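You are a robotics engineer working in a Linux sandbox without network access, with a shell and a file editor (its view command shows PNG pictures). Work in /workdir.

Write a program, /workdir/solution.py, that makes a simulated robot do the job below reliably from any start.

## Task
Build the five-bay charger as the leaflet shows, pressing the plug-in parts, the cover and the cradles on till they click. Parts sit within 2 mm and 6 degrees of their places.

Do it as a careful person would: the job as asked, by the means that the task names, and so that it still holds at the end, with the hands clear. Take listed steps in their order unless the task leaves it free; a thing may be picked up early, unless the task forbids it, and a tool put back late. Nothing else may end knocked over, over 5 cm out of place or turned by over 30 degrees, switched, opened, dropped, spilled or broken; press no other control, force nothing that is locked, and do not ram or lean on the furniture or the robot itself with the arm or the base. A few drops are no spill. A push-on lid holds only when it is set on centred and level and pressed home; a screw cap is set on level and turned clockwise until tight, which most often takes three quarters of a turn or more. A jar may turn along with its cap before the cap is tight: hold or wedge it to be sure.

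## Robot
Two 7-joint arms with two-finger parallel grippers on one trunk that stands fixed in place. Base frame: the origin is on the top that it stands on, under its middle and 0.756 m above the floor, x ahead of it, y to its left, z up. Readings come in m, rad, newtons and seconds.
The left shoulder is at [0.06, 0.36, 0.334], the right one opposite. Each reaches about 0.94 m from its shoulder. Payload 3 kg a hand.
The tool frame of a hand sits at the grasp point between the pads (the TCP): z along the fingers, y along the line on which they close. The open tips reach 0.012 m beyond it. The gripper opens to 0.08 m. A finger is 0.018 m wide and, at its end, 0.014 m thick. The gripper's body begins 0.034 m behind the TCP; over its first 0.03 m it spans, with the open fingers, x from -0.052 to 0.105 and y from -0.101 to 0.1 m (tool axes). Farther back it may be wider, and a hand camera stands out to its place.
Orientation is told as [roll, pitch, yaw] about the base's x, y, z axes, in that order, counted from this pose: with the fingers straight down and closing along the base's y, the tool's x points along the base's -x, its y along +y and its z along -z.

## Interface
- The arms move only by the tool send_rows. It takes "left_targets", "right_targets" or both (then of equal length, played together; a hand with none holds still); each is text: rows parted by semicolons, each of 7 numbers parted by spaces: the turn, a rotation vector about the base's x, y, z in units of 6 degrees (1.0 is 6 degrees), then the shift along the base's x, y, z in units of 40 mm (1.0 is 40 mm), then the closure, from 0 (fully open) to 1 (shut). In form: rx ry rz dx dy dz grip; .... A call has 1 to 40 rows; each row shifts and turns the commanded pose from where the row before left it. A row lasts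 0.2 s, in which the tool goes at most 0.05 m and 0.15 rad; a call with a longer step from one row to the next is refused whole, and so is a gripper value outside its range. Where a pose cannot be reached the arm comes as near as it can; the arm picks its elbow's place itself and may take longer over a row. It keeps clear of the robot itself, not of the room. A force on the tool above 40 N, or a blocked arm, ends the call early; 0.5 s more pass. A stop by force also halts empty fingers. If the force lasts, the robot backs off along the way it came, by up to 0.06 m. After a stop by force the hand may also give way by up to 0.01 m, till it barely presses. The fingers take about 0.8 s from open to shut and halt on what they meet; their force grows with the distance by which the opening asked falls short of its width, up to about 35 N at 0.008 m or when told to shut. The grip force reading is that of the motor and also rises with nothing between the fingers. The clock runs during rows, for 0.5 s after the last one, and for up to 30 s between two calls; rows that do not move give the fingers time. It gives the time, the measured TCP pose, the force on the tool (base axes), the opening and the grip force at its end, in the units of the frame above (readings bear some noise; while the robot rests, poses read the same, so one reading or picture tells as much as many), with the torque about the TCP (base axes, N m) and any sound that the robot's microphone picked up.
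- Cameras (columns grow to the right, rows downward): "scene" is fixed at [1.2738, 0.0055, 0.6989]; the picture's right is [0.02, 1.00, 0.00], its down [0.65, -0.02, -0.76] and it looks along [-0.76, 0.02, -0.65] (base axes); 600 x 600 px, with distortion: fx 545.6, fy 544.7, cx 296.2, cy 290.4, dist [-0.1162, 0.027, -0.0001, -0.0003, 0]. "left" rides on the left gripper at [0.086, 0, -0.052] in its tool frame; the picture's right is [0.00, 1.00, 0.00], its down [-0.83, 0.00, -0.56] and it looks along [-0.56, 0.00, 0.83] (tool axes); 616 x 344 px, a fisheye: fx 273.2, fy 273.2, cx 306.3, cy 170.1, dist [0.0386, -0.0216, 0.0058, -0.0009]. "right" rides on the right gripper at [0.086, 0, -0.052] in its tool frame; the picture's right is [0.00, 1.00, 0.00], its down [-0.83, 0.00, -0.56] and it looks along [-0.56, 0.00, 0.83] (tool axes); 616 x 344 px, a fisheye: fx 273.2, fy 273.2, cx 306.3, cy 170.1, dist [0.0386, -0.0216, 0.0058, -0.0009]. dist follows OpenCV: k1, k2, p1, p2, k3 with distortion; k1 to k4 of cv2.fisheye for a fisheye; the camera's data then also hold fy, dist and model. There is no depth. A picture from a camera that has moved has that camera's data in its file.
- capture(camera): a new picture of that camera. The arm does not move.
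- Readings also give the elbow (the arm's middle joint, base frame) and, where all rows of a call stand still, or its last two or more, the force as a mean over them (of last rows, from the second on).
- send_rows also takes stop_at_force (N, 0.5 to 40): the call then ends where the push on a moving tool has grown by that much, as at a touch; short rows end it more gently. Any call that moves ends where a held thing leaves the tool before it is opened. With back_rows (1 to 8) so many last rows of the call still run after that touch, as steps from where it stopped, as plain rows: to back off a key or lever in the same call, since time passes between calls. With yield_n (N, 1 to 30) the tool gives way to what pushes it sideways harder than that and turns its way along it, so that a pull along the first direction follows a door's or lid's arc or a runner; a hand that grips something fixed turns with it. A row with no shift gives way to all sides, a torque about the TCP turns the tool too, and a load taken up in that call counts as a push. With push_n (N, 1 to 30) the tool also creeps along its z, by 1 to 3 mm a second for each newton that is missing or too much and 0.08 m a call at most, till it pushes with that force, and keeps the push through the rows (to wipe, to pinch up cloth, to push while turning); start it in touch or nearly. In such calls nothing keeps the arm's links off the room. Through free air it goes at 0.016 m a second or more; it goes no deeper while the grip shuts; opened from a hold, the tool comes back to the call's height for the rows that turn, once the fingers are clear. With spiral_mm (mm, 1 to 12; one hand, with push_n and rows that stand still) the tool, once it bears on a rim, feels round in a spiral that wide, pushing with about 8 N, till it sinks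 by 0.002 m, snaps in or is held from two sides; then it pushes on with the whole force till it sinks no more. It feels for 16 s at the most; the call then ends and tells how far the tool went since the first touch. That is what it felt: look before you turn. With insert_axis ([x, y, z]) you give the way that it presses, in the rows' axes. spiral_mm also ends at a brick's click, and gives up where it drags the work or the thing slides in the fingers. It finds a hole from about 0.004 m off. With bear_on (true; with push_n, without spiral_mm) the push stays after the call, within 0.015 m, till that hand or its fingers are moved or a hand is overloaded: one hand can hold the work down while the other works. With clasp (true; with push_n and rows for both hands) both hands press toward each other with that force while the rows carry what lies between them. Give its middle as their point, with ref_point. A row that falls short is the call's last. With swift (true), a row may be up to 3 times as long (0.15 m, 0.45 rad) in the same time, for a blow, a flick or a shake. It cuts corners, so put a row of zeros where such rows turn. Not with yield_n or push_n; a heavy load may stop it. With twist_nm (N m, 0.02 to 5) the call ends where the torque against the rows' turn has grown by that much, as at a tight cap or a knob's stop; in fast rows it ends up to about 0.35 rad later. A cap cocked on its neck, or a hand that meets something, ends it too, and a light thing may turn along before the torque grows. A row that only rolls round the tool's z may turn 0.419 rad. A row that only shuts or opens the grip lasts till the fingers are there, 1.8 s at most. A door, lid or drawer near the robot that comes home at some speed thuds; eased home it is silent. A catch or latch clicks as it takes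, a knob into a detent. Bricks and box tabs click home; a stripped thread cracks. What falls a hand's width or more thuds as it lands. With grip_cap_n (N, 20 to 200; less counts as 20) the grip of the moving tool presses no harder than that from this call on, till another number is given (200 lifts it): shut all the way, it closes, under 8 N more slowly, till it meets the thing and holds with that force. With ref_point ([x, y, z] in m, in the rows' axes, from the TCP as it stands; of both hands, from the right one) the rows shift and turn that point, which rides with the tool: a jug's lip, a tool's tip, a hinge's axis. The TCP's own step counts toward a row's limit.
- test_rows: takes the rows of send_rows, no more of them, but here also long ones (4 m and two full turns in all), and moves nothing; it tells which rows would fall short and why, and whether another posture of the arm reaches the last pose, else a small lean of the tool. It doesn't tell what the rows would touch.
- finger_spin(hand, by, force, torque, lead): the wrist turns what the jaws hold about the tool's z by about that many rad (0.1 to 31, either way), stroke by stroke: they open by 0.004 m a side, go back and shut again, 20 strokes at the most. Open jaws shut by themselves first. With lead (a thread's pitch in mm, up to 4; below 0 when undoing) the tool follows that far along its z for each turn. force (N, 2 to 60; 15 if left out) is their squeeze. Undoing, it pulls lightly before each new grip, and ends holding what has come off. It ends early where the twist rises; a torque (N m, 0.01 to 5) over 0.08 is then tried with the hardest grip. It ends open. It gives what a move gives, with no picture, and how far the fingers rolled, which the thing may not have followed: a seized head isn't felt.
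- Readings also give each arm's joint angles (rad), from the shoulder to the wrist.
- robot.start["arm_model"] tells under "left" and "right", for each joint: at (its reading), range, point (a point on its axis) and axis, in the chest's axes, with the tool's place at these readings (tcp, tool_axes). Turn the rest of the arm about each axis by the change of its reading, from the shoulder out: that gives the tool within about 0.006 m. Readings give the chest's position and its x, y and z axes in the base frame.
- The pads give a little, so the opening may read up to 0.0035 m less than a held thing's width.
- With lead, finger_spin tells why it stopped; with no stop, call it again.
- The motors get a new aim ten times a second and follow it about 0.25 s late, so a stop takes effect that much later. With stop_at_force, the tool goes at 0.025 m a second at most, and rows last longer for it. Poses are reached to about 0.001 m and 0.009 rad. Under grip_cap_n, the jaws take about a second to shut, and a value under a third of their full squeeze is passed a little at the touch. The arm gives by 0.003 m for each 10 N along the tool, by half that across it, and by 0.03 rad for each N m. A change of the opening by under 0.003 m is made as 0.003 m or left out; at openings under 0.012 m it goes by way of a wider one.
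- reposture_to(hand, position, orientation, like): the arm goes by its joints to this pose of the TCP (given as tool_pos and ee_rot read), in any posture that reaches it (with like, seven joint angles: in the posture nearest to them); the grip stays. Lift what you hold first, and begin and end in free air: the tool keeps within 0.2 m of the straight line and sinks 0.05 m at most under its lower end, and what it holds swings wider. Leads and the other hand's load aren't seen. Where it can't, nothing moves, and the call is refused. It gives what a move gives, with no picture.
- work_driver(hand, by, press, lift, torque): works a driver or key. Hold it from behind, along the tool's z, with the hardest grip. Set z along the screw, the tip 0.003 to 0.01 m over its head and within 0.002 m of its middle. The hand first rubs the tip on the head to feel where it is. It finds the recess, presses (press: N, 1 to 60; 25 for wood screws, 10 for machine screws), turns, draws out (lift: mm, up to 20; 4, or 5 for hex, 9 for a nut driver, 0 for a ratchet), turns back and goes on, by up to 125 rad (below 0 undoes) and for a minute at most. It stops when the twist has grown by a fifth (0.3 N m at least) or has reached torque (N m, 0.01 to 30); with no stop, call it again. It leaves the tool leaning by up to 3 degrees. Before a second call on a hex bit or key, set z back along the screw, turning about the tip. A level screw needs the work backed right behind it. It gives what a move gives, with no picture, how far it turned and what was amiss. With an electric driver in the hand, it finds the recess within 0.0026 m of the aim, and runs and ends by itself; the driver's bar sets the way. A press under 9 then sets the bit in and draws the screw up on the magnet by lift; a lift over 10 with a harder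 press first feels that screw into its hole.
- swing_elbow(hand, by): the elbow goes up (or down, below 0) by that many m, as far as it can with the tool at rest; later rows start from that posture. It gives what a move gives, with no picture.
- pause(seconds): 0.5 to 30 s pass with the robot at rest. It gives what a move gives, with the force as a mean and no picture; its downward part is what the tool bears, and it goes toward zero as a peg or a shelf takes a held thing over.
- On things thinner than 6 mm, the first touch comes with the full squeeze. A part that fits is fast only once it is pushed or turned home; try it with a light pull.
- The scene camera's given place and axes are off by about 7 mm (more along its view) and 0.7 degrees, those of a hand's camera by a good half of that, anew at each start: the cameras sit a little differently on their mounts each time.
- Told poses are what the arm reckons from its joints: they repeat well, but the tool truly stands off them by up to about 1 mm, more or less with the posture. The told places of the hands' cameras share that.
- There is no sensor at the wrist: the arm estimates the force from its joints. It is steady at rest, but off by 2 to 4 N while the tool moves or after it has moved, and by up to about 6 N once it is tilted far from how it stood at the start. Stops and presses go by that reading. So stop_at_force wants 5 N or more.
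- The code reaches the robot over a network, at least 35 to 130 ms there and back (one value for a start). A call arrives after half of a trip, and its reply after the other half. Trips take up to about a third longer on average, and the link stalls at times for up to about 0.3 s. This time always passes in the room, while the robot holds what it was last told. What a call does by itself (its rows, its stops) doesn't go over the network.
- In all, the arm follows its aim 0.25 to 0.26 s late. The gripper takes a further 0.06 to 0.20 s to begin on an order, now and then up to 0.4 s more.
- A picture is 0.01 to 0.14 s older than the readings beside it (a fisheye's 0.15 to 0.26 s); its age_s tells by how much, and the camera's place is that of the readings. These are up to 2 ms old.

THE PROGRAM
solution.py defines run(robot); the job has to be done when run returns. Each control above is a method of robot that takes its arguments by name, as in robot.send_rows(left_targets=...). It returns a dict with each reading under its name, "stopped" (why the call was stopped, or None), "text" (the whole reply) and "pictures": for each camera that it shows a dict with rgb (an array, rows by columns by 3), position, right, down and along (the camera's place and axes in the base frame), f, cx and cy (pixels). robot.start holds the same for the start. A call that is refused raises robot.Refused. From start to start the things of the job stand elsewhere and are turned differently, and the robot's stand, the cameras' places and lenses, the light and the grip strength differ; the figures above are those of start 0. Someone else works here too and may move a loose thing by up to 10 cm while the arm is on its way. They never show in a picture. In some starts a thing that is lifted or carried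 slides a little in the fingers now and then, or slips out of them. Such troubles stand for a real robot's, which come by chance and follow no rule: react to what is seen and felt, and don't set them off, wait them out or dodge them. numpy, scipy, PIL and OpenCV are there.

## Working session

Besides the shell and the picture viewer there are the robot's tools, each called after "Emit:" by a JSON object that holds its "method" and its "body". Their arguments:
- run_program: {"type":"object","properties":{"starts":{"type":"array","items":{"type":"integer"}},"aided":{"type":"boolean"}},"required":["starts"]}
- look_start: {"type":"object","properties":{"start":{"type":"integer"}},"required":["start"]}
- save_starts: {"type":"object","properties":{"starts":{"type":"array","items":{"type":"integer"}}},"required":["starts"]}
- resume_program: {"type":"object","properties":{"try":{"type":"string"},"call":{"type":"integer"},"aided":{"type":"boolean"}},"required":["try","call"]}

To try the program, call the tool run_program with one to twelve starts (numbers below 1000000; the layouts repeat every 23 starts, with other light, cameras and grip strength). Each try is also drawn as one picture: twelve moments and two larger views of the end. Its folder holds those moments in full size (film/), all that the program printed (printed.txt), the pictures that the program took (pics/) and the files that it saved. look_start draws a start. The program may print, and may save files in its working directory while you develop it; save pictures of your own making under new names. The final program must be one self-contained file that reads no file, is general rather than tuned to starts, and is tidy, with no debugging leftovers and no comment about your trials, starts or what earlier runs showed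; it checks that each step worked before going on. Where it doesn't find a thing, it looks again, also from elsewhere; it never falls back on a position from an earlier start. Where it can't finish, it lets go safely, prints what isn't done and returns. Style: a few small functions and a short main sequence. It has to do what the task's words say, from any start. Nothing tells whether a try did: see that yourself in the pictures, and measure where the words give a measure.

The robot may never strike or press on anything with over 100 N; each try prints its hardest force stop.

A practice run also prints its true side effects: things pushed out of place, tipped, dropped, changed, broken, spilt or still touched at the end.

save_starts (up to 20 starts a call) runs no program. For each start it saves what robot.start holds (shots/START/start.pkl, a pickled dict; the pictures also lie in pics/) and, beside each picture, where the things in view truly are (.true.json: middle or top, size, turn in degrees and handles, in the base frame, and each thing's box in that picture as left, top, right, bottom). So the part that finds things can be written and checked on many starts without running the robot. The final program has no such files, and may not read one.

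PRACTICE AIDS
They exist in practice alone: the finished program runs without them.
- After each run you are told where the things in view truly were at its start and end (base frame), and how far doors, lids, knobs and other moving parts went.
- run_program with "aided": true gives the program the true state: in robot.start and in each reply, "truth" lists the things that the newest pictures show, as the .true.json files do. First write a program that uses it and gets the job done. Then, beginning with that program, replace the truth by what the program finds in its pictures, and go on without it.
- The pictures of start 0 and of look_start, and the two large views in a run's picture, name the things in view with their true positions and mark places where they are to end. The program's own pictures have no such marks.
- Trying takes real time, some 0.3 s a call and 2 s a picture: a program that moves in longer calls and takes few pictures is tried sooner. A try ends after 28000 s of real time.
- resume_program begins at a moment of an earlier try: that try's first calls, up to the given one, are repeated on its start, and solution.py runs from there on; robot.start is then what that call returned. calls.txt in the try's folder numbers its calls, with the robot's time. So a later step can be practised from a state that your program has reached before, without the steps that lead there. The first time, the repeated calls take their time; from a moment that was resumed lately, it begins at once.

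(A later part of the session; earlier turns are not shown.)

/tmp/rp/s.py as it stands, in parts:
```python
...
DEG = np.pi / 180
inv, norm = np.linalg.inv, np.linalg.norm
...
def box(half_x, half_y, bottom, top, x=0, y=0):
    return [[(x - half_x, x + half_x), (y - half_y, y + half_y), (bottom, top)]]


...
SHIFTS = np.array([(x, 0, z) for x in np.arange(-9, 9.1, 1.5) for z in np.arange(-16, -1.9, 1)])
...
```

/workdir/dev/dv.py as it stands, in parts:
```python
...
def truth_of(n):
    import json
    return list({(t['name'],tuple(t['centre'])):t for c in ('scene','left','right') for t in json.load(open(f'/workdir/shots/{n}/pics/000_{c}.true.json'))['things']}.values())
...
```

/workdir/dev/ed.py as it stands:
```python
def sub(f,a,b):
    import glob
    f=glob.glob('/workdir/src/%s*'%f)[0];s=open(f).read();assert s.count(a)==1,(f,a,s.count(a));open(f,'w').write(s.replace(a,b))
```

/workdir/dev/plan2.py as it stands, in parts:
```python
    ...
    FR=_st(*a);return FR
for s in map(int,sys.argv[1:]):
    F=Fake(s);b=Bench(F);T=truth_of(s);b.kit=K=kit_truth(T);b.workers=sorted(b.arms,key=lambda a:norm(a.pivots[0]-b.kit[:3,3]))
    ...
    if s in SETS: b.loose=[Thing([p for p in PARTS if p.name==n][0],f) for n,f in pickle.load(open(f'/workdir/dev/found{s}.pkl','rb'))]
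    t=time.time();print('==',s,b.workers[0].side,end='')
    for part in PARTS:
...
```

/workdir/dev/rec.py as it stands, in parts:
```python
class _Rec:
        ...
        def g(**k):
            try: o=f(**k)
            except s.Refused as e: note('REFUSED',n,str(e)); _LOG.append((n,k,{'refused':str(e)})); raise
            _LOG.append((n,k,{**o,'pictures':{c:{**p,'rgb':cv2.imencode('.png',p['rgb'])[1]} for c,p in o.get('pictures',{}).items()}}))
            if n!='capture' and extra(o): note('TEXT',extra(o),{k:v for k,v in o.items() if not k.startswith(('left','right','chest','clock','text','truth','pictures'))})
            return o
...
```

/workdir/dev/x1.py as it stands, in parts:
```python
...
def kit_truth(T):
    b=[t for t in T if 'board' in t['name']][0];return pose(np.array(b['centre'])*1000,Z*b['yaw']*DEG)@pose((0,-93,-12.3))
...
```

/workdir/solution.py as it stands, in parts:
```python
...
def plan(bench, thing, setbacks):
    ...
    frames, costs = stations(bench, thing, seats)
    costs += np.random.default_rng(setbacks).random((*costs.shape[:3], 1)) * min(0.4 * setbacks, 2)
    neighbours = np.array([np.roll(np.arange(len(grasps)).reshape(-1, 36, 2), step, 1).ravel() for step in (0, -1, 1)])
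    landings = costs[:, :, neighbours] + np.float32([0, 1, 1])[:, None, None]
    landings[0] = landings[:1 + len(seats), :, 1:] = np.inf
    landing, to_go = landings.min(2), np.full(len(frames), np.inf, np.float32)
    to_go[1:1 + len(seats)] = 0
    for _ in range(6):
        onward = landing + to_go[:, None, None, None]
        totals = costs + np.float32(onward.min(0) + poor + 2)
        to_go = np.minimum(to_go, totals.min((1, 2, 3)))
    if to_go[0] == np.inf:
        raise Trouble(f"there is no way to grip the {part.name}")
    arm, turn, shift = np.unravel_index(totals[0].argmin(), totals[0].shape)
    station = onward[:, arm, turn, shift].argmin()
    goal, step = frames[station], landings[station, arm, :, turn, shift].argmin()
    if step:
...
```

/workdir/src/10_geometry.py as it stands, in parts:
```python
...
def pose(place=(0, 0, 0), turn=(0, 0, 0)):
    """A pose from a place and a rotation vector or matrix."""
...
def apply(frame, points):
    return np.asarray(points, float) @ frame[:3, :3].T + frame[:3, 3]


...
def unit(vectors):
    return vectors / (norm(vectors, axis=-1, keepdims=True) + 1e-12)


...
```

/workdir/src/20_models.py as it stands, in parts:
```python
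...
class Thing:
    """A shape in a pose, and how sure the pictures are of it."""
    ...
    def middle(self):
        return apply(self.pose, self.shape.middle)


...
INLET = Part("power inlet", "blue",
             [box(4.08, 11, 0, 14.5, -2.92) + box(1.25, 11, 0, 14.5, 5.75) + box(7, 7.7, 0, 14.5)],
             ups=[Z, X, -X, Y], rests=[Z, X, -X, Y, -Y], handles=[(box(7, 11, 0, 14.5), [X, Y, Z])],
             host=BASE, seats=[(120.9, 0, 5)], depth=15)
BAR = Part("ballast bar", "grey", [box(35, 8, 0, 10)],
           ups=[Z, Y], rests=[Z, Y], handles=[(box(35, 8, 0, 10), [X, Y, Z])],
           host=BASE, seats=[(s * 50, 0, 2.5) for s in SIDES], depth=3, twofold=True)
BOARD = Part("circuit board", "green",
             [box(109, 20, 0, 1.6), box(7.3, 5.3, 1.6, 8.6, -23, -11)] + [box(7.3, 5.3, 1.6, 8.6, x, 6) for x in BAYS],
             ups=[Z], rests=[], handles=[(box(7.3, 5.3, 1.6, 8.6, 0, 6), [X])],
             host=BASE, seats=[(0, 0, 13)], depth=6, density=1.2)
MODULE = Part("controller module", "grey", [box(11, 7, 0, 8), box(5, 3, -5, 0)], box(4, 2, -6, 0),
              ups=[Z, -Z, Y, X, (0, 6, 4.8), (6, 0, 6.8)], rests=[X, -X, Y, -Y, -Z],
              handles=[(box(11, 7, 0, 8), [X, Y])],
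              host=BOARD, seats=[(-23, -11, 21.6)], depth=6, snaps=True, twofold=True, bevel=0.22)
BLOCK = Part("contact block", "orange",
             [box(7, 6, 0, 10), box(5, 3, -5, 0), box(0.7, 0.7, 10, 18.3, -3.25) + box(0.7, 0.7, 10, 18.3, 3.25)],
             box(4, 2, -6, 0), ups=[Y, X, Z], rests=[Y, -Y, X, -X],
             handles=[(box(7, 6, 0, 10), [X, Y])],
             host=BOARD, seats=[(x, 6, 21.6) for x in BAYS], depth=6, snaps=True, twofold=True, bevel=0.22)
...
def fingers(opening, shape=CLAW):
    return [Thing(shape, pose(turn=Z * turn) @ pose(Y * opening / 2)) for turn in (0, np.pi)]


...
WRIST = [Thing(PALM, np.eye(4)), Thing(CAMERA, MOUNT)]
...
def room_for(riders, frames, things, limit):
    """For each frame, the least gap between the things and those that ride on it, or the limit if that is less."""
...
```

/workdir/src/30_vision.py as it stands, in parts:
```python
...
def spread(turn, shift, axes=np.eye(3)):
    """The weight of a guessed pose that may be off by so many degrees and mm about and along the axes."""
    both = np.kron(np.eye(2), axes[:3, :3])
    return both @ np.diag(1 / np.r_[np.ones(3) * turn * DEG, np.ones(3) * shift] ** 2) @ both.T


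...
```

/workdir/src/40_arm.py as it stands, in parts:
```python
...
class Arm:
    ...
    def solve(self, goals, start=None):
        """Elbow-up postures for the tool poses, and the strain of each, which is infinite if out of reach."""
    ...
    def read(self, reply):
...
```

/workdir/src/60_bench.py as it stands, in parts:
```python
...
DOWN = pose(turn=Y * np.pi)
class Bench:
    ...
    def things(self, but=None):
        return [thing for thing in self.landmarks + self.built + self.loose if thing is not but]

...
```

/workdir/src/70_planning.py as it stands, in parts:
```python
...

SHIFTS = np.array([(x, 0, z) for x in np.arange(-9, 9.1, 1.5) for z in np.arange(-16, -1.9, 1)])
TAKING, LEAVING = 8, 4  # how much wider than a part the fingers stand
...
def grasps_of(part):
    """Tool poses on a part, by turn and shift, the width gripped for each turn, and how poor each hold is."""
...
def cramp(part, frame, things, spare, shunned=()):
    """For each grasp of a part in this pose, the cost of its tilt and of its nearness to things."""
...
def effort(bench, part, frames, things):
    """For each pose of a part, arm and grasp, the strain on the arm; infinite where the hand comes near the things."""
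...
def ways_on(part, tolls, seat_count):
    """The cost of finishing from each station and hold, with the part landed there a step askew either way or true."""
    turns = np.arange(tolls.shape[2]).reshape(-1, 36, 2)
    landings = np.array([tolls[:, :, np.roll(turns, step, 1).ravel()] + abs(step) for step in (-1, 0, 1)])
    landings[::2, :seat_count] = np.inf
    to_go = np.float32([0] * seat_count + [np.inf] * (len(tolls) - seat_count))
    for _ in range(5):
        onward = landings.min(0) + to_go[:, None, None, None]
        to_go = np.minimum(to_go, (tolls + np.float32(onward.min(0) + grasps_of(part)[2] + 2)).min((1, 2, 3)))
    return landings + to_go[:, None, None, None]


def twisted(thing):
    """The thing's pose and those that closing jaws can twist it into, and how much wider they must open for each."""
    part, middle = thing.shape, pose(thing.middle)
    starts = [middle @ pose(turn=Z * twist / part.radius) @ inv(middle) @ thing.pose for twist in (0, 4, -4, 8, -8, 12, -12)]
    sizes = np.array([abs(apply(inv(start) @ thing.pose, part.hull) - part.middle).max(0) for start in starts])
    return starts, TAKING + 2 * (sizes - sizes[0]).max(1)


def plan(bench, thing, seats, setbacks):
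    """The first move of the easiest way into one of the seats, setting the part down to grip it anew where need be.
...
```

```bash
cd /workdir; cat > dev/far.py <<'E'
exec(open('/workdir/dev/plan2.py').read().split("    t=time.time();print('=='")[0].replace('for s in map(int,sys.argv[1:]):','def setup(s):')+'    return b\n')
def prep(s,spot):
    b=setup(s)
    for part in (INLET,BAR,BOARD,MODULE): b.loose=[t for t in b.loose if t.shape is not part];b.built+=[Thing(part,x) for x in part.seats]
    th=min(b.loose,key=lambda t:norm(t.middle[:2]-spot));b.loose=[t for t in b.loose if t.shape is not BLOCK or t is th];return b,th
E
cat > /tmp/a.py <<'E'
exec(open('/workdir/dev/far.py').read())
for s,spot in ((15,(308,-88)),(17,(379,78))):
    b,t=prep(s,spot);print(t.pose[:3],[apply(inv(b.kit),a.pivots[0])-t.middle for a in b.workers]);g,w,p=grasps_of(BLOCK)
    for f,sp in zip(*twisted(t)):
        cr=cramp(BLOCK,f,b.things(t)+b.room,sp).min(1);ef=effort(b,BLOCK,f[None],[])[0].min(0);T=f@g[:,0]
        print('%.0f'%sp,' '.join('%d%s%s%s'%(round(np.arccos(-T[k,2,2]*.99999)/DEG),'^' if T[k,2,0]>0 else 'v','c'*int(cr[k]<99),'r'*int(ef[k]<99)) for k in range(len(g)) if T[k,2,2]<-.55))
a=b.arms[0]
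for lean in range(0,70,10):
    R=np.arange(780,930,2);print(lean,[R[np.isfinite(a.solve(np.array([pose((60+r,360,5))@pose(turn=-Y*lean*DEG)@DOWN@pose(turn=Z*fl) for r in R]))[1])].max(initial=0) for fl in (0,1.5,-1.5,np.pi)])
E
python3 /tmp/a.py
```

```text
[[ -1.     0.    -0.05 308.37]
 [ -0.05  -0.     1.   -93.84]
 [  0.     1.     0.    -2.7 ]] [array([-631.82,  602.34,  337.  ]), array([-1013.36,    -8.26,   337.  ])]
8 50v 50^c 40v 40^c 30vc 30^c 20vc 20^c 10vc 10^c 0vc 0^c 10^c 10vc 20^c 20vc 30^c 30vc 40^c 40v 50^ 50v
11 50v 50^c 40v 40^c 30vc 30^c 20vc 20^c 10vc 10^c 0vc 0^c 10^c 10vc 20^c 20vc 30^c 30vc 40^c 40v 50^ 50v
11 50v 50^c 40v 40^c 30vc 30^c 20vc 20^c 10vc 10^c 0vc 0^c 10^c 10vc 20^c 20vc 30^c 30vc 40^c 40v 50^ 50v
14 50v 50^c 40v 40^c 30vc 30^c 20vc 20^c 10vc 10^c 0vc 0^c 10^c 10vc 20^c 20vc 30^r 30vr 40^ 40v 50^ 50v
14 50v 50^c 40v 40^c 30vc 30^c 20vc 20^c 10vc 10^c 0vc 0^c 10^c 10vc 20^c 20vc 30^ 30v 40^ 40v 50^ 50v
17 50v 50^ 40v 40^ 30v 30^ 20vc 20^c 10vc 10^c 0vc 0^c 10^c 10vc 20^c 20vc 30^r 30vr 40^r 40v 50^r 50v
17 50v 50^ 40v 40^ 30v 30^ 20vc 20^c 10vc 10^c 0vc 0^c 10^c 10vc 20^c 20vc 30^ 30v 40^ 40v 50^ 50v
[[ -0.91   0.     0.42 376.  ]
 [  0.42   0.     0.91  72.79]
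 [  0.     1.    -0.    -2.94]] [array([-875.8 , -194.4 ,  337.15]), array([-701.61,  504.22,  337.15])]
8 50v 50^ 40v 40^c 30vc 30^c 20vc 20^c 10vc 10^c 0^c 0vc 10^c 10vc 20^c 20vc 30^c 30vc 40^c 40v 50^c 50v
11 50v 50^ 40v 40^c 30vc 30^c 20vc 20^c 10vc 10^c 0^c 0vc 10^c 10vc 20^c 20vc 30^c 30vc 40^c 40v 50^c 50v
11 50v 50^ 40v 40^c 30v 30^c 20vc 20^c 10vc 10^c 0^c 0vc 10^c 10vc 20^c 20vc 30^c 30vc 40^c 40v 50^c 50v
14 50v 50^c 40v 40^c 30vc 30^c 20vc 20^c 10vc 10^c 0^c 0vc 10^c 10vc 20^c 20vc 30^c 30vc 40^c 40v 50^c 50v
14 50v 50^ 40v 40^c 30vc 30^c 20vc 20^c 10vc 10^c 0^c 0vc 10^c 10vc 20^c 20vc 30^c 30vc 40^c 40v 50^c 50v
17 50v 50^c 40v 40^c 30vc 30^c 20vc 20^c 10vc 10^c 0^c 0vc 10^c 10vc 20^c 20vc 30^c 30vc 40^c 40v 50^ 50v
17 50v 50^ 40v 40^c 30vc 30^c 20vc 20^c 10vc 10^c 0^c 0vc 10^c 10vc 20^c 20vc 30^c 30vc 40^c 40v 50^c 50v
0 [np.int64(794), np.int64(794), np.int64(794), np.int64(794)]
10 [np.int64(826), np.int64(826), np.int64(826), np.int64(826)]
20 [np.int64(852), np.int64(852), np.int64(852), np.int64(852)]
30 [np.int64(870), np.int64(870), np.int64(870), np.int64(870)]
40 [np.int64(880), np.int64(880), np.int64(880), np.int64(880)]
50 [np.int64(882), np.int64(882), np.int64(882), np.int64(882)]
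60 [np.int64(870), np.int64(870), np.int64(870), np.int64(870)]
```

```bash
cd /workdir; cat > /tmp/a.py <<'E'
exec(open('/workdir/dev/ed.py').read())
sub('20','handles=[(box(7, 6, 0, 10), [X, Y])]','handles=[(box(7, 6, 0, 10), [X, Y]), (box(5, 3, -5, 0), [X]), (box(4, 0.7, -6, 18.3), [Z])]')
exec(open('/workdir/dev/far.py').read())
for n in (0,23,7,30,15,38,14,37):
    T=truth_of(n);K=kit_truth(T);S=np.array([[60,360],[60,-360]])
    print(n,K[2,3].round(),[(t['name'].split()[-1][:3],int(d),apply(inv(K),np.array(t['centre'])*1000)[:2].round().tolist()) for t in T for c in [np.array(t['centre'][:2])*1000] for d in [norm(S-c,axis=1).min()] if d>820])
for s,spot in ((15,(308,-88)),(17,(379,78)),(7,(256,-75)),(7,(312,12))):
  for more in (0,10):
    b,t=prep(s,spot);b.kit=pose(more*unit((apply(b.kit,t.middle)-b.workers[0].pivots[0])*(1,1,0)))@b.kit
    try: plan(b,t,[x@w for x in BLOCK.seats for w in BLOCK.twins],0);print(s,more,*N[-1])
    except Trouble: print(s,more,'FAIL')
E
python3 /tmp/a.py
```

```text
0 4.0 [('blo', 835, [274.0, -96.0])]
23 5.0 [('blo', 835, [274.0, -96.0])]
7 -1.0 [('blo', 871, [256.0, -75.0]), ('blo', 849, [312.0, 12.0])]
30 8.0 [('blo', 871, [256.0, -75.0]), ('blo', 849, [312.0, 12.0])]
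15 -0.0 [('blo', 872, [308.0, -88.0])]
38 -0.0 [('blo', 872, [308.0, -88.0])]
14 6.0 [('blo', 843, [259.0, -106.0]), ('mod', 876, [344.0, -68.0])]
37 -0.0 [('blo', 843, [259.0, -106.0]), ('mod', 876, [344.0, -68.0])]
15 0 FAIL
15 10 FAIL
17 0 plan 23.773177203604853 left 24.3 [  4.5   0.  -10. ] twist 0 tilt [30, 30, 20] [197.38 134.41   6.95] [0.17 0.98 0.  ]
17 10 plan 26.190726234424346 left 24.3 [  4.5   0.  -10. ] twist 0 tilt [40, 40, 30] [199.48 146.15   6.95] [0.17 0.98 0.  ]
7 0 plan 27.976396896296045 left 14.0 [ -3.   0. -11.] twist 3 tilt [30, 30, 20] [195.21 182.77   8.02] [-0.    0.98 -0.17]
7 10 plan 31.24116762795397 left 14.0 [  4.5   0.  -11. ] twist 5 tilt [40, 40, 30] [-205.54  100.      8.02] [ 0.    0.98 -0.17]
7 0 plan 30.515724601827152 left 14.0 [ -3.   0. -11.] twist 5 tilt [30, 30, 20] [195.21 182.77   8.02] [-0.    0.98 -0.17]
7 10 plan 35.14335228501714 left 24.3 [ 7.5  0.  -9. ] twist 3 tilt [40, 40, 40] [193.85 180.     6.  ] [0. 1. 0.]
```

```bash
cd /workdir; cat > /tmp/a.py <<'E'
exec(open('/workdir/dev/far.py').read())
b,t=prep(15,(308,-88));g,w,p=grasps_of(BLOCK);TH=b.things(t)+b.room
for f,sp in zip(*twisted(t)):
    ef=effort(b,BLOCK,f[None],[])[0].min(0)
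    for k in np.flatnonzero(ef<99):
        T=f@g[k];r1=room_for(fingers(w[k]-2),T,TH,5);r2=room_for(fingers(w[k]+sp),T,TH,5);r=np.where(p[k]<40,np.minimum(r1,r2),-99);j=r.argmax();ok=r>.5
        print(round(sp),k,w[k],round(np.arccos(-T[0,2,2]*.99999)/DEG),SHIFTS[j],r1[j].round(1),r2[j].round(1),p[k,j].round(1),p[k].min().round(1),p[k][ok].min(initial=99).round(1),room_for(WRIST,T[j][None],TH,9))
E
python3 /tmp/a.py
```

```text
11 261 24.3 50 [  6.   0. -14.] -3.5 -3.5 27.6 7.0 99.0 [-0.01]
11 263 24.3 40 [  9.   0. -11.] -3.3 -3.3 27.7 7.0 99.0 [9.]
14 42 14.0 30 [  9.   0. -16.] 2.0 0.9 11.2 2.2 11.2 [9.]
14 43 14.0 30 [ -9.   0. -16.] 2.0 0.9 11.2 2.2 11.2 [0.97]
14 261 24.3 50 [  6.   0. -14.] -3.5 -3.5 27.6 7.0 99.0 [-0.01]
14 263 24.3 40 [  9.   0. -11.] -3.3 -3.3 27.7 7.0 99.0 [9.]
14 264 24.3 30 [ -4.5   0.  -14. ] -3.1 -3.1 33.6 7.1 99.0 [3.34]
14 265 24.3 30 [  4.5   0.  -14. ] -3.1 -3.1 33.6 7.1 99.0 [9.]
17 42 14.0 30 [  9.   0. -16.] 0.9 0.9 11.2 2.2 11.2 [9.]
17 43 14.0 30 [ -9.   0. -16.] 0.9 0.9 11.2 2.2 11.2 [-0.67]
17 44 14.0 40 [  9.   0. -16.] 0.5 0.5 10.5 2.2 10.5 [9.]
17 46 14.0 50 [  9.   0. -16.] 0.1 0.1 9.3 2.2 99.0 [3.57]
17 188 10.0 40 [ -9.   0. -16.] -10.1 -11.0 inf inf 99.0 [4.82]
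17 190 10.0 50 [ -9.   0. -16.] -11.8 -13.7 inf inf 99.0 [-10.22]
17 261 24.3 50 [  6.   0. -14.] -3.5 -3.5 27.6 7.0 99.0 [-0.01]
17 263 24.3 40 [  9.   0. -11.] -3.3 -3.3 27.7 7.0 99.0 [9.]
17 264 24.3 30 [ -4.5   0.  -14. ] -3.1 -3.1 33.6 7.1 99.0 [-4.66]
17 265 24.3 30 [  4.5   0.  -14. ] -3.1 -3.1 33.6 7.1 99.0 [9.]
```

```bash
cd /workdir; cat > /tmp/a.py <<'E'
exec(open('/workdir/dev/ed.py').read())
sub('20','(box(5, 3, -5, 0), [X]), ','')
sub('70','SHIFTS = np.array([(x, 0, z) for x in np.arange(-9, 9.1, 1.5) for z in np.arange(-16, -1.9, 1)])','SHIFTS = np.array([(x, 0, z) for x in (-12, -9, -6.5, -4.5, -3, -1.5, 0, 1.5, 3, 4.5, 6.5, 9, 12) for z in range(-16, -1)])')
sub('70','''    to_go = np.float32([0] * seat_count + [np.inf] * (len(tolls) - seat_count))
''','''    landing, to_go = landings.min(0), np.float32([0] * seat_count + [np.inf] * (len(tolls) - seat_count))
''')
sub('70','onward = landings.min(0) + to_go','onward = landing + to_go')
sub('70','''    return landings + to_go[:, None, None, None]
''','''    landings += to_go[:, None, None, None]
    return landings
''')
exec(open('/workdir/dev/far.py').read())
import resource
for s,spot in ((15,(308,-88)),(17,(379,78))):
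  for more,dy in ((0,0),(3,0),(0,1),(0,-1)):
    b,t=prep(s,spot);b.kit=pose(more*unit((apply(b.kit,t.middle)-b.workers[0].pivots[0])*(1,1,0)))@b.kit;t.pose[1,3]+=dy;t0=time.time()
    try: plan(b,t,[x@w for x in BLOCK.seats for w in BLOCK.twins],0);print(s,more,dy,*N[-1],time.time()-t0)
    except Trouble: print(s,more,dy,'FAIL')
print(resource.getrusage(0).ru_maxrss)
E
python3 /tmp/a.py
```

```text
15 0 0 plan 31.05386249128553 left 14.0 [12.  0. -9.] twist 3 tilt [30, 30, 30] [-180.    106.15    6.  ] [0. 1. 0.] 11.811325788497925
15 3 0 FAIL
15 0 1 FAIL
15 0 -1 plan 29.722577968275445 left 14.0 [12.  0. -9.] twist 3 tilt [30, 30, 30] [-180.    106.15    6.  ] [0. 1. 0.] 8.448872327804565
17 0 0 plan 23.773177203604853 left 24.3 [  4.5   0.  -10. ] twist 0 tilt [30, 30, 20] [197.38 134.41   6.95] [0.17 0.98 0.  ] 8.17426347732544
17 3 0 plan 23.925246653029596 left 24.3 [  4.5   0.  -10. ] twist 0 tilt [30, 30, 20] [197.38 134.41   6.95] [0.17 0.98 0.  ] 8.466453075408936
17 0 1 plan 23.739736852118646 left 24.3 [  4.5   0.  -10. ] twist 0 tilt [30, 30, 20] [197.38 134.41   6.95] [0.17 0.98 0.  ] 8.582548141479492
17 0 -1 plan 23.80924147076336 left 24.3 [  4.5   0.  -10. ] twist 0 tilt [30, 30, 20] [197.38 134.41   6.95] [0.17 0.98 0.  ] 9.349397659301758
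500288
```

```bash
cd /workdir; ls; wc -l src/*.py; cat dev/build.sh; cat src/10_geometry.py src/20_models.py
```

```text
__pycache__
camlib.py
dev
mont.py
pics
runs
shots
solution.py
src
src_bak1
src_bak2
start0
tab.py
v
  120 src/10_geometry.py
  164 src/20_models.py
  178 src/30_vision.py
  124 src/40_arm.py
   77 src/50_finding.py
  143 src/55_parts.py
  171 src/60_bench.py
  137 src/70_planning.py
  221 src/80_skills.py
 1335 total
#!/bin/bash
# build.sh [extra files]: solution.py = src + extras
cd /workdir; cat src/*.py "$@" > solution.py; python3 -m py_compile solution.py && wc -l solution.py
"""Build the five-bay charger.

Lengths are in mm, angles in rad, and poses are 4 x 4 matrices. Every thing is a union of
boxes, which serves both to find it in the pictures and to keep the hands clear of it.
"""
import collections
import contextlib
import functools
import itertools

import cv2
import numpy as np
from scipy.ndimage import gaussian_filter
from scipy.optimize import least_squares
from scipy.spatial import ConvexHull
from scipy.spatial.transform import Rotation

X, Y, Z = np.eye(3)
DEG = np.pi / 180
inv, norm = np.linalg.inv, np.linalg.norm


# ---------------------------------------------------------------- geometry

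def pose(place=(0, 0, 0), turn=(0, 0, 0)):
    """A pose from a place and a rotation vector or matrix."""
    out = np.eye(4)
    turn = np.asarray(turn, float)
    out[:3, :3] = turn if turn.ndim == 2 else cv2.Rodrigues(turn)[0]
    out[:3, 3] = place
    return out


def apply(frame, points):
    return np.asarray(points, float) @ frame[:3, :3].T + frame[:3, 3]


def nudged(frame, step):
    """The pose turned about its own origin by step[:3] and shifted by step[3:]."""
    return pose(frame[:3, 3] + step[3:], pose(turn=step[:3])[:3, :3] @ frame[:3, :3])


def offset(start, end):
    """The step that nudges one pose into another."""
    turn = Rotation.from_matrix(end[:3, :3] @ start[:3, :3].T).as_rotvec()
    return np.r_[turn, end[:3, 3] - start[:3, 3]]


def raised(frame, height):
    return pose(Z * height) @ frame


def levelled(frame):
    return pose(frame[:3, 3], Z * np.arctan2(frame[1, 0], frame[0, 0]))


def unit(vectors):
    return vectors / (norm(vectors, axis=-1, keepdims=True) + 1e-12)


def box(half_x, half_y, bottom, top, x=0, y=0):
    return [[(x - half_x, x + half_x), (y - half_y, y + half_y), (bottom, top)]]


def ring(half_x, half_y, wall, bottom, top, x=0, y=0):
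    """Four walls round an opening of the given half size."""
    return [part for side in (-1, 1) for part in
            box(wall / 2, half_y + wall, bottom, top, x + side * (half_x + wall / 2), y)
            + box(half_x + wall, wall / 2, bottom, top, x, y + side * (half_y + wall / 2))]


def distance(boxes, points):
    """Signed distance from each point to the nearest box."""
    flat = np.ascontiguousarray(points.reshape(-1, 3).T)
    beyond = np.maximum(boxes[:, :, :1] - flat, flat - boxes[:, :, 1:])
    return (norm(np.maximum(beyond, 0), axis=1) + np.minimum(beyond.max(1), 0)).min(0).reshape(points.shape[:-1])


def blocked(boxes, eye, points):
    """Whether a box lies between the eye and each point."""
    sight = points - eye
    length = norm(sight, axis=1, keepdims=True)
    pace = (length / np.where(abs(sight) < 1e-9, 1e-9, sight)).astype(np.float32)
    enter, leave = 0, (length - 0.3).astype(np.float32)
    for axis in range(3):
        low, high = ((boxes[:, axis] + (0.03, -0.03) - eye[axis]).T.astype(np.float32))[:, None] * pace[:, axis, None]
        enter, leave = np.maximum(enter, np.minimum(low, high)), np.minimum(leave, np.maximum(low, high))
    return (enter < leave).any(1)


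def edges_of(boxes, density):
    """Points on the outer edges of a union of boxes, each with the spans of its two faces."""
    found = []
    for limits, axis in itertools.product(boxes, range(3)):
        count = int(np.ceil(np.ptp(limits[axis]) ** 0.6 * density))
        spans = list(limits)
        spans[axis] = limits[axis, 0] + (np.arange(count) + 0.5) / count * np.ptp(limits[axis])
        found += [(*point, axis) for point in itertools.product(*spans)]
    found = np.unique(np.round(found, 3), axis=0)
    points, ways = found[:, :3], np.eye(3)[found[:, 3].astype(int)]
    quarters = np.array([np.stack([a * np.roll(ways, 1, 1), b * np.roll(ways, 2, 1)], 1)
                         for a in (-1, 1) for b in (-1, 1)])
    probes = points + 0.02 * quarters.sum(2) + 0.011 * ways
    solid = distance(boxes, probes) < 0
    outer = np.flatnonzero(solid.sum(0) == 1)
    quarter = solid.argmax(0)[outer]
    faces, inside = quarters[quarter, outer], probes[quarter, outer]
    goes_on = [distance(boxes, inside[:, None] + faces * reach) < 0 for reach in np.arange(0.25, 10, 0.5)]
    return points[outer], faces * np.cumprod(goes_on, 0).sum(0)[..., None] / 2


def skin_of(boxes, step):
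    """Points spread over the faces of boxes."""
    points = []
    for limits in boxes:
        axes = [np.linspace(*span, int(np.ceil(np.ptp(span) / step)) + 1) for span in limits]
        grid = np.stack(np.meshgrid(*axes), -1).reshape(-1, 3)
        points.append(grid[distance(limits[None], grid) > -1e-6])
    return np.concatenate(points)


# ---------------------------------------------------------------- the kit

SIGHTS = unit(skin_of(np.array(box(3, 3, -3, 3)), 1.2))


class Shape:
    """Pieces, whose edges show in a picture, and plain boxes, which only take up room."""

    def __init__(self, name, pieces, plain=(), density=2.0, corners=None, bevel=0.0):
        self.name, self.bevel = name, bevel
        self.boxes = np.array(sum(pieces, []) + list(plain), float)
        self.points, self.faces = map(np.concatenate, zip(*(edges_of(np.array(p, float), density) for p in pieces)))
        if corners:
            inset = corners - abs(self.points[:, :2])
            sharp = ~((inset > -0.2) & (inset < 5)).all(1)
            self.points, self.faces = self.points[sharp], self.faces[sharp]
        self.low, self.high = self.boxes[:, :, 0].min(0), self.boxes[:, :, 1].max(0)
        self.bounds = np.c_[self.low, self.high][None]
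        self.middle, self.radius = (self.low + self.high) / 2, float(norm(self.high - self.low)) / 2

    def outlines(self):
        """For each of the SIGHTS, 60 of the edge points that show from there."""
        shown = [np.flatnonzero(~blocked(self.boxes, self.middle + sight * 8 * self.radius, self.points))
                 for sight in SIGHTS]
        return np.array([points[np.linspace(0, len(points) - 1, 60).astype(int)] for points in shown])


class Part(Shape):
    """A shape to be built in.

    ups are its directions that may point up where it lies, rests those it may be set down with.
    Each of its handles is a box and the axes to grip it along. It goes depth mm into its
    seats on the shape called host, and snaps tells whether it must then be pressed till it clicks.
    """

    def __init__(self, name, colour, pieces, plain=(), *, ups, rests, handles, host, seats, depth,
                 snaps=False, twofold=False, **options):
        super().__init__(name, pieces, plain, **options)
        self.colour, self.ups, self.rests, self.handles = colour, unit(np.array(ups, float)), rests, handles
        self.host, self.seats, self.depth, self.snaps = host, [pose(seat) for seat in seats], depth, snaps
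        self.twins = [pose(turn=Z * turn) for turn in (0, np.pi)[:1 + twofold]]
        self.overlook = 190 if self.radius > 100 else 110  # the height from which a camera measures it well
        self.solid = Shape(name, [self.bounds.tolist()], density=0.01)
        skin = np.unique(skin_of(self.boxes, min(6, self.radius / 4)).round(1), axis=0)
        sides = ConvexHull(skin).equations
        self.hull = skin[(skin @ sides[:, :3].T + sides[:, 3]).max(1) > -0.1]


class Thing:
    """A shape in a pose, and how sure the pictures are of it."""

    def __init__(self, shape, frame):
        self.shape, self.pose, self.merit = shape, frame, 1.0

    @property
    def middle(self):
        return apply(self.pose, self.shape.middle)


SIDES = (-1, 1)
BAYS = (-92, -46, 0, 46, 92)
NESTS = list(itertools.product((180, 238, 296), (-15, 45)))

# The kit's frame: origin on the tray under the middle of the base, x towards the inlet's notch.
BASE = Shape("base", [
    box(1.25, 29, 0, 20, -123.75) + box(125, 29, 0, 2.5) + box(5.5, 8, 0, 5, 119.5)
    + [b for s in SIDES for b in box(125, 1.25, 0, 20, 0, s * 27.75) + box(1.25, 10.5, 0, 20, 123.75, s * 18.5)]],
    [b for s in SIDES for b in ring(35.4, 8.4, 1.5, 0, 5.5, s * 50) + box(3.5, 3.5, 0, 13, s * 103, 14)
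     + box(3.5, 3.5, 0, 13, s * 103, -14) + box(1.8, 1.8, 0, 19, s * 103, -14)], 1.0, (125, 29))
FITTINGS = Shape("stops, nests and rails on the tray", [
    [b for s in SIDES for t in SIDES
     for b in box(10.8, 3.7, 0, 7.7, s * 122.85, t * 33.9) + box(3.7, 10.8, 0, 7.7, s * 129.95, t * 26.8)],
    [b for x, y in NESTS for b in ring(6, 4, 4, 0, 8, x, y)]],
    [b for s in SIDES for b in box(3, 26, 0, 8, s * 70, 93) + box(3, 36, 0, 4, s * 69, 177)], 1.0)
TRAY = Shape("tray", [box(349.3, 149.25, -9, 0, 0, 75)], density=1)
LANDMARKS = (BASE, FITTINGS, TRAY)
LEAFLET = Shape("leaflet", [box(210, 152, -2, 0, 0, 152)], density=1)
TABLE = Shape("table", [box(2000, 2000, -500, -9)], density=0.01)
OUT_OF_BOUNDS = Shape("space off the table's corner", [box(400, 400, 0, 2000, -930, -640)], density=0.01)
POLE = Shape("pole between the arms", [box(55, 55, 0, 1200)], density=0.01)

INLET = Part("power inlet", "blue",
             [box(4.08, 11, 0, 14.5, -2.92) + box(1.25, 11, 0, 14.5, 5.75) + box(7, 7.7, 0, 14.5)],
             ups=[Z, X, -X, Y], rests=[Z, X, -X, Y, -Y], handles=[(box(7, 11, 0, 14.5), [X, Y, Z])],
             host=BASE, seats=[(120.9, 0, 5)], depth=15)
BAR = Part("ballast bar", "grey", [box(35, 8, 0, 10)],
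           ups=[Z, Y], rests=[Z, Y], handles=[(box(35, 8, 0, 10), [X, Y, Z])],
           host=BASE, seats=[(s * 50, 0, 2.5) for s in SIDES], depth=3, twofold=True)
BOARD = Part("circuit board", "green",
             [box(109, 20, 0, 1.6), box(7.3, 5.3, 1.6, 8.6, -23, -11)] + [box(7.3, 5.3, 1.6, 8.6, x, 6) for x in BAYS],
             ups=[Z], rests=[], handles=[(box(7.3, 5.3, 1.6, 8.6, 0, 6), [X])],
             host=BASE, seats=[(0, 0, 13)], depth=6, density=1.2)
MODULE = Part("controller module", "grey", [box(11, 7, 0, 8), box(5, 3, -5, 0)], box(4, 2, -6, 0),
              ups=[Z, -Z, Y, X, (0, 6, 4.8), (6, 0, 6.8)], rests=[X, -X, Y, -Y, -Z],
              handles=[(box(11, 7, 0, 8), [X, Y])],
              host=BOARD, seats=[(-23, -11, 21.6)], depth=6, snaps=True, twofold=True, bevel=0.22)
BLOCK = Part("contact block", "orange",
             [box(7, 6, 0, 10), box(5, 3, -5, 0), box(0.7, 0.7, 10, 18.3, -3.25) + box(0.7, 0.7, 10, 18.3, 3.25)],
             box(4, 2, -6, 0), ups=[Y, X, Z], rests=[Y, -Y, X, -X],
             handles=[(box(7, 6, 0, 10), [X, Y]), (box(4, 0.7, -6, 18.3), [Z])],
             host=BOARD, seats=[(x, 6, 21.6) for x in BAYS], depth=6, snaps=True, twofold=True, bevel=0.22)
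COVER = Part("cover", "grey",
             [ring(122.5, 26.5, 2.5, 0, 16) + [b for x in BAYS for b in ring(14, 18, 10, 14, 16, x)]
              + [b for s in SIDES for b in box(5, 28, 14, 16, s * 119)]],
             [b for s in SIDES for b in box(120, 0.7, -4, 0, 0, s * 25.5)],
             ups=[Z], rests=[], handles=[(box(32, 10, 14, 16), [X]), (box(10, 29, 0, 16), [Y])],
             host=BASE, seats=[(0, 0, 20)], depth=4, snaps=True, density=1.2, corners=(125, 29))
STRIPE = np.linspace((-105, -26, 16), (105, -26, 16))  # the green line along the front of the cover
CRADLE = Part("cradle", "black", [ring(16.5, 21.5, 2.5, 0, 12.5) + box(19, 24, 0, 2) + box(16, 1.25, 0, 23, 0, 22.75)],
              box(13.7, 17.7, -6, 0), ups=[Z, X, -X, Y, -Y, (0, 1, -4.4)], rests=[Z, X, -X, Y, -Y],
              handles=[(box(19, 24, 0, 12.5), [X, Y])],
              host=COVER, seats=[(x, 0, 36) for x in BAYS], depth=6, snaps=True, corners=(19, 24))

# The hand, in the tool's frame; a finger's frame lies on its pad.
MOUNT = pose((86, 0, -52), -Y * 34.16 * DEG) @ pose(turn=Z * 90 * DEG)
FINGER = Shape("finger", [box(8.85, 4.75, -5.6, 9.4, 0, 4.75), box(8.85, 2.4, -5.6, 9.4, 0, 11.9)],
               box(5, 7, 9.4, 11.5, 0, 7.2) + box(9.5, 6, -15, -6.5, 0, 15) + box(10.5, 7, -36, -15, 0, 20))
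PALM = Shape("palm", [box(14, 101, -50, -34) + box(21, 102, -70, -50) + box(28, 103, -100, -70)
                      + box(15, 16, -82, -45, -37) + box(40, 12, -100, -70, 60)], density=0.01)
CLAW = Shape("room that a finger takes", [box(8.75, 7.25, -6.5, 12, 0, 7.25)], FINGER.boxes[-2:].tolist(), 0.01)
CAMERA = Shape("camera", [box(12, 12, -25, -1)], density=0.01)


def fingers(opening, shape=CLAW):
    return [Thing(shape, pose(turn=Z * turn) @ pose(Y * opening / 2)) for turn in (0, np.pi)]


def placed(frame, things):
    return [Thing(thing.shape, frame @ thing.pose) for thing in things]


WRIST = [Thing(PALM, np.eye(4)), Thing(CAMERA, MOUNT)]


def gaps(points, things, limit):
    """The distance from each point to the nearest of the things, or the limit if that is less."""
    found = np.full(points.shape[:-1], float(limit))
    for thing in things:
        local = apply(inv(thing.pose), points)
        near = distance(thing.shape.bounds, local) < limit
        found[near] = np.minimum(found[near], distance(thing.shape.boxes, local[near]))
    return found


def room_for(riders, frames, things, limit):
    """For each frame, the least gap between the things and those that ride on it, or the limit if that is less."""
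    boxes = frames[:, None] @ [rider.pose @ pose(limits.mean(1)) for rider in riders for limits in rider.shape.boxes]
    halves = np.concatenate([np.ptp(rider.shape.boxes, axis=2) / 2 for rider in riders])
    found = np.full(len(frames), float(limit))
    centres, radii = boxes[..., :3, 3].copy(), norm(halves, axis=1) + limit
    for thing in things:
        back, sizes = inv(thing.pose), np.ptp(thing.shape.boxes, axis=2) / 2
        frame, n = np.nonzero(distance(thing.shape.bounds, apply(back, centres)) < radii)
        local = back @ boxes[frame, n]
        spans, middles = local[:, :3, :3] * halves[n, None], thing.shape.boxes.mean(2)
        b, a = np.nonzero(np.all([abs(local[:, i, 3] - middles[:, i, None]) - sizes[:, i, None]
                                  < abs(spans[:, i]) @ np.ones(3) + limit for i in range(3)], 0))
        own = local[a, :3, :3].mT
        axes = unit(np.hstack([own, own * 0 + np.eye(3)] + [own @ np.cross(np.eye(3), axis) for axis in (X, Y, Z)]))
        gap = abs(axes @ (local[a, :3, 3] - middles[b])[..., None]) - abs(axes) @ sizes[b, :, None]
        np.minimum.at(found, frame[a], (gap[..., 0] - abs(axes @ spans[a]) @ np.ones(3)).max(1))
    return found
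```

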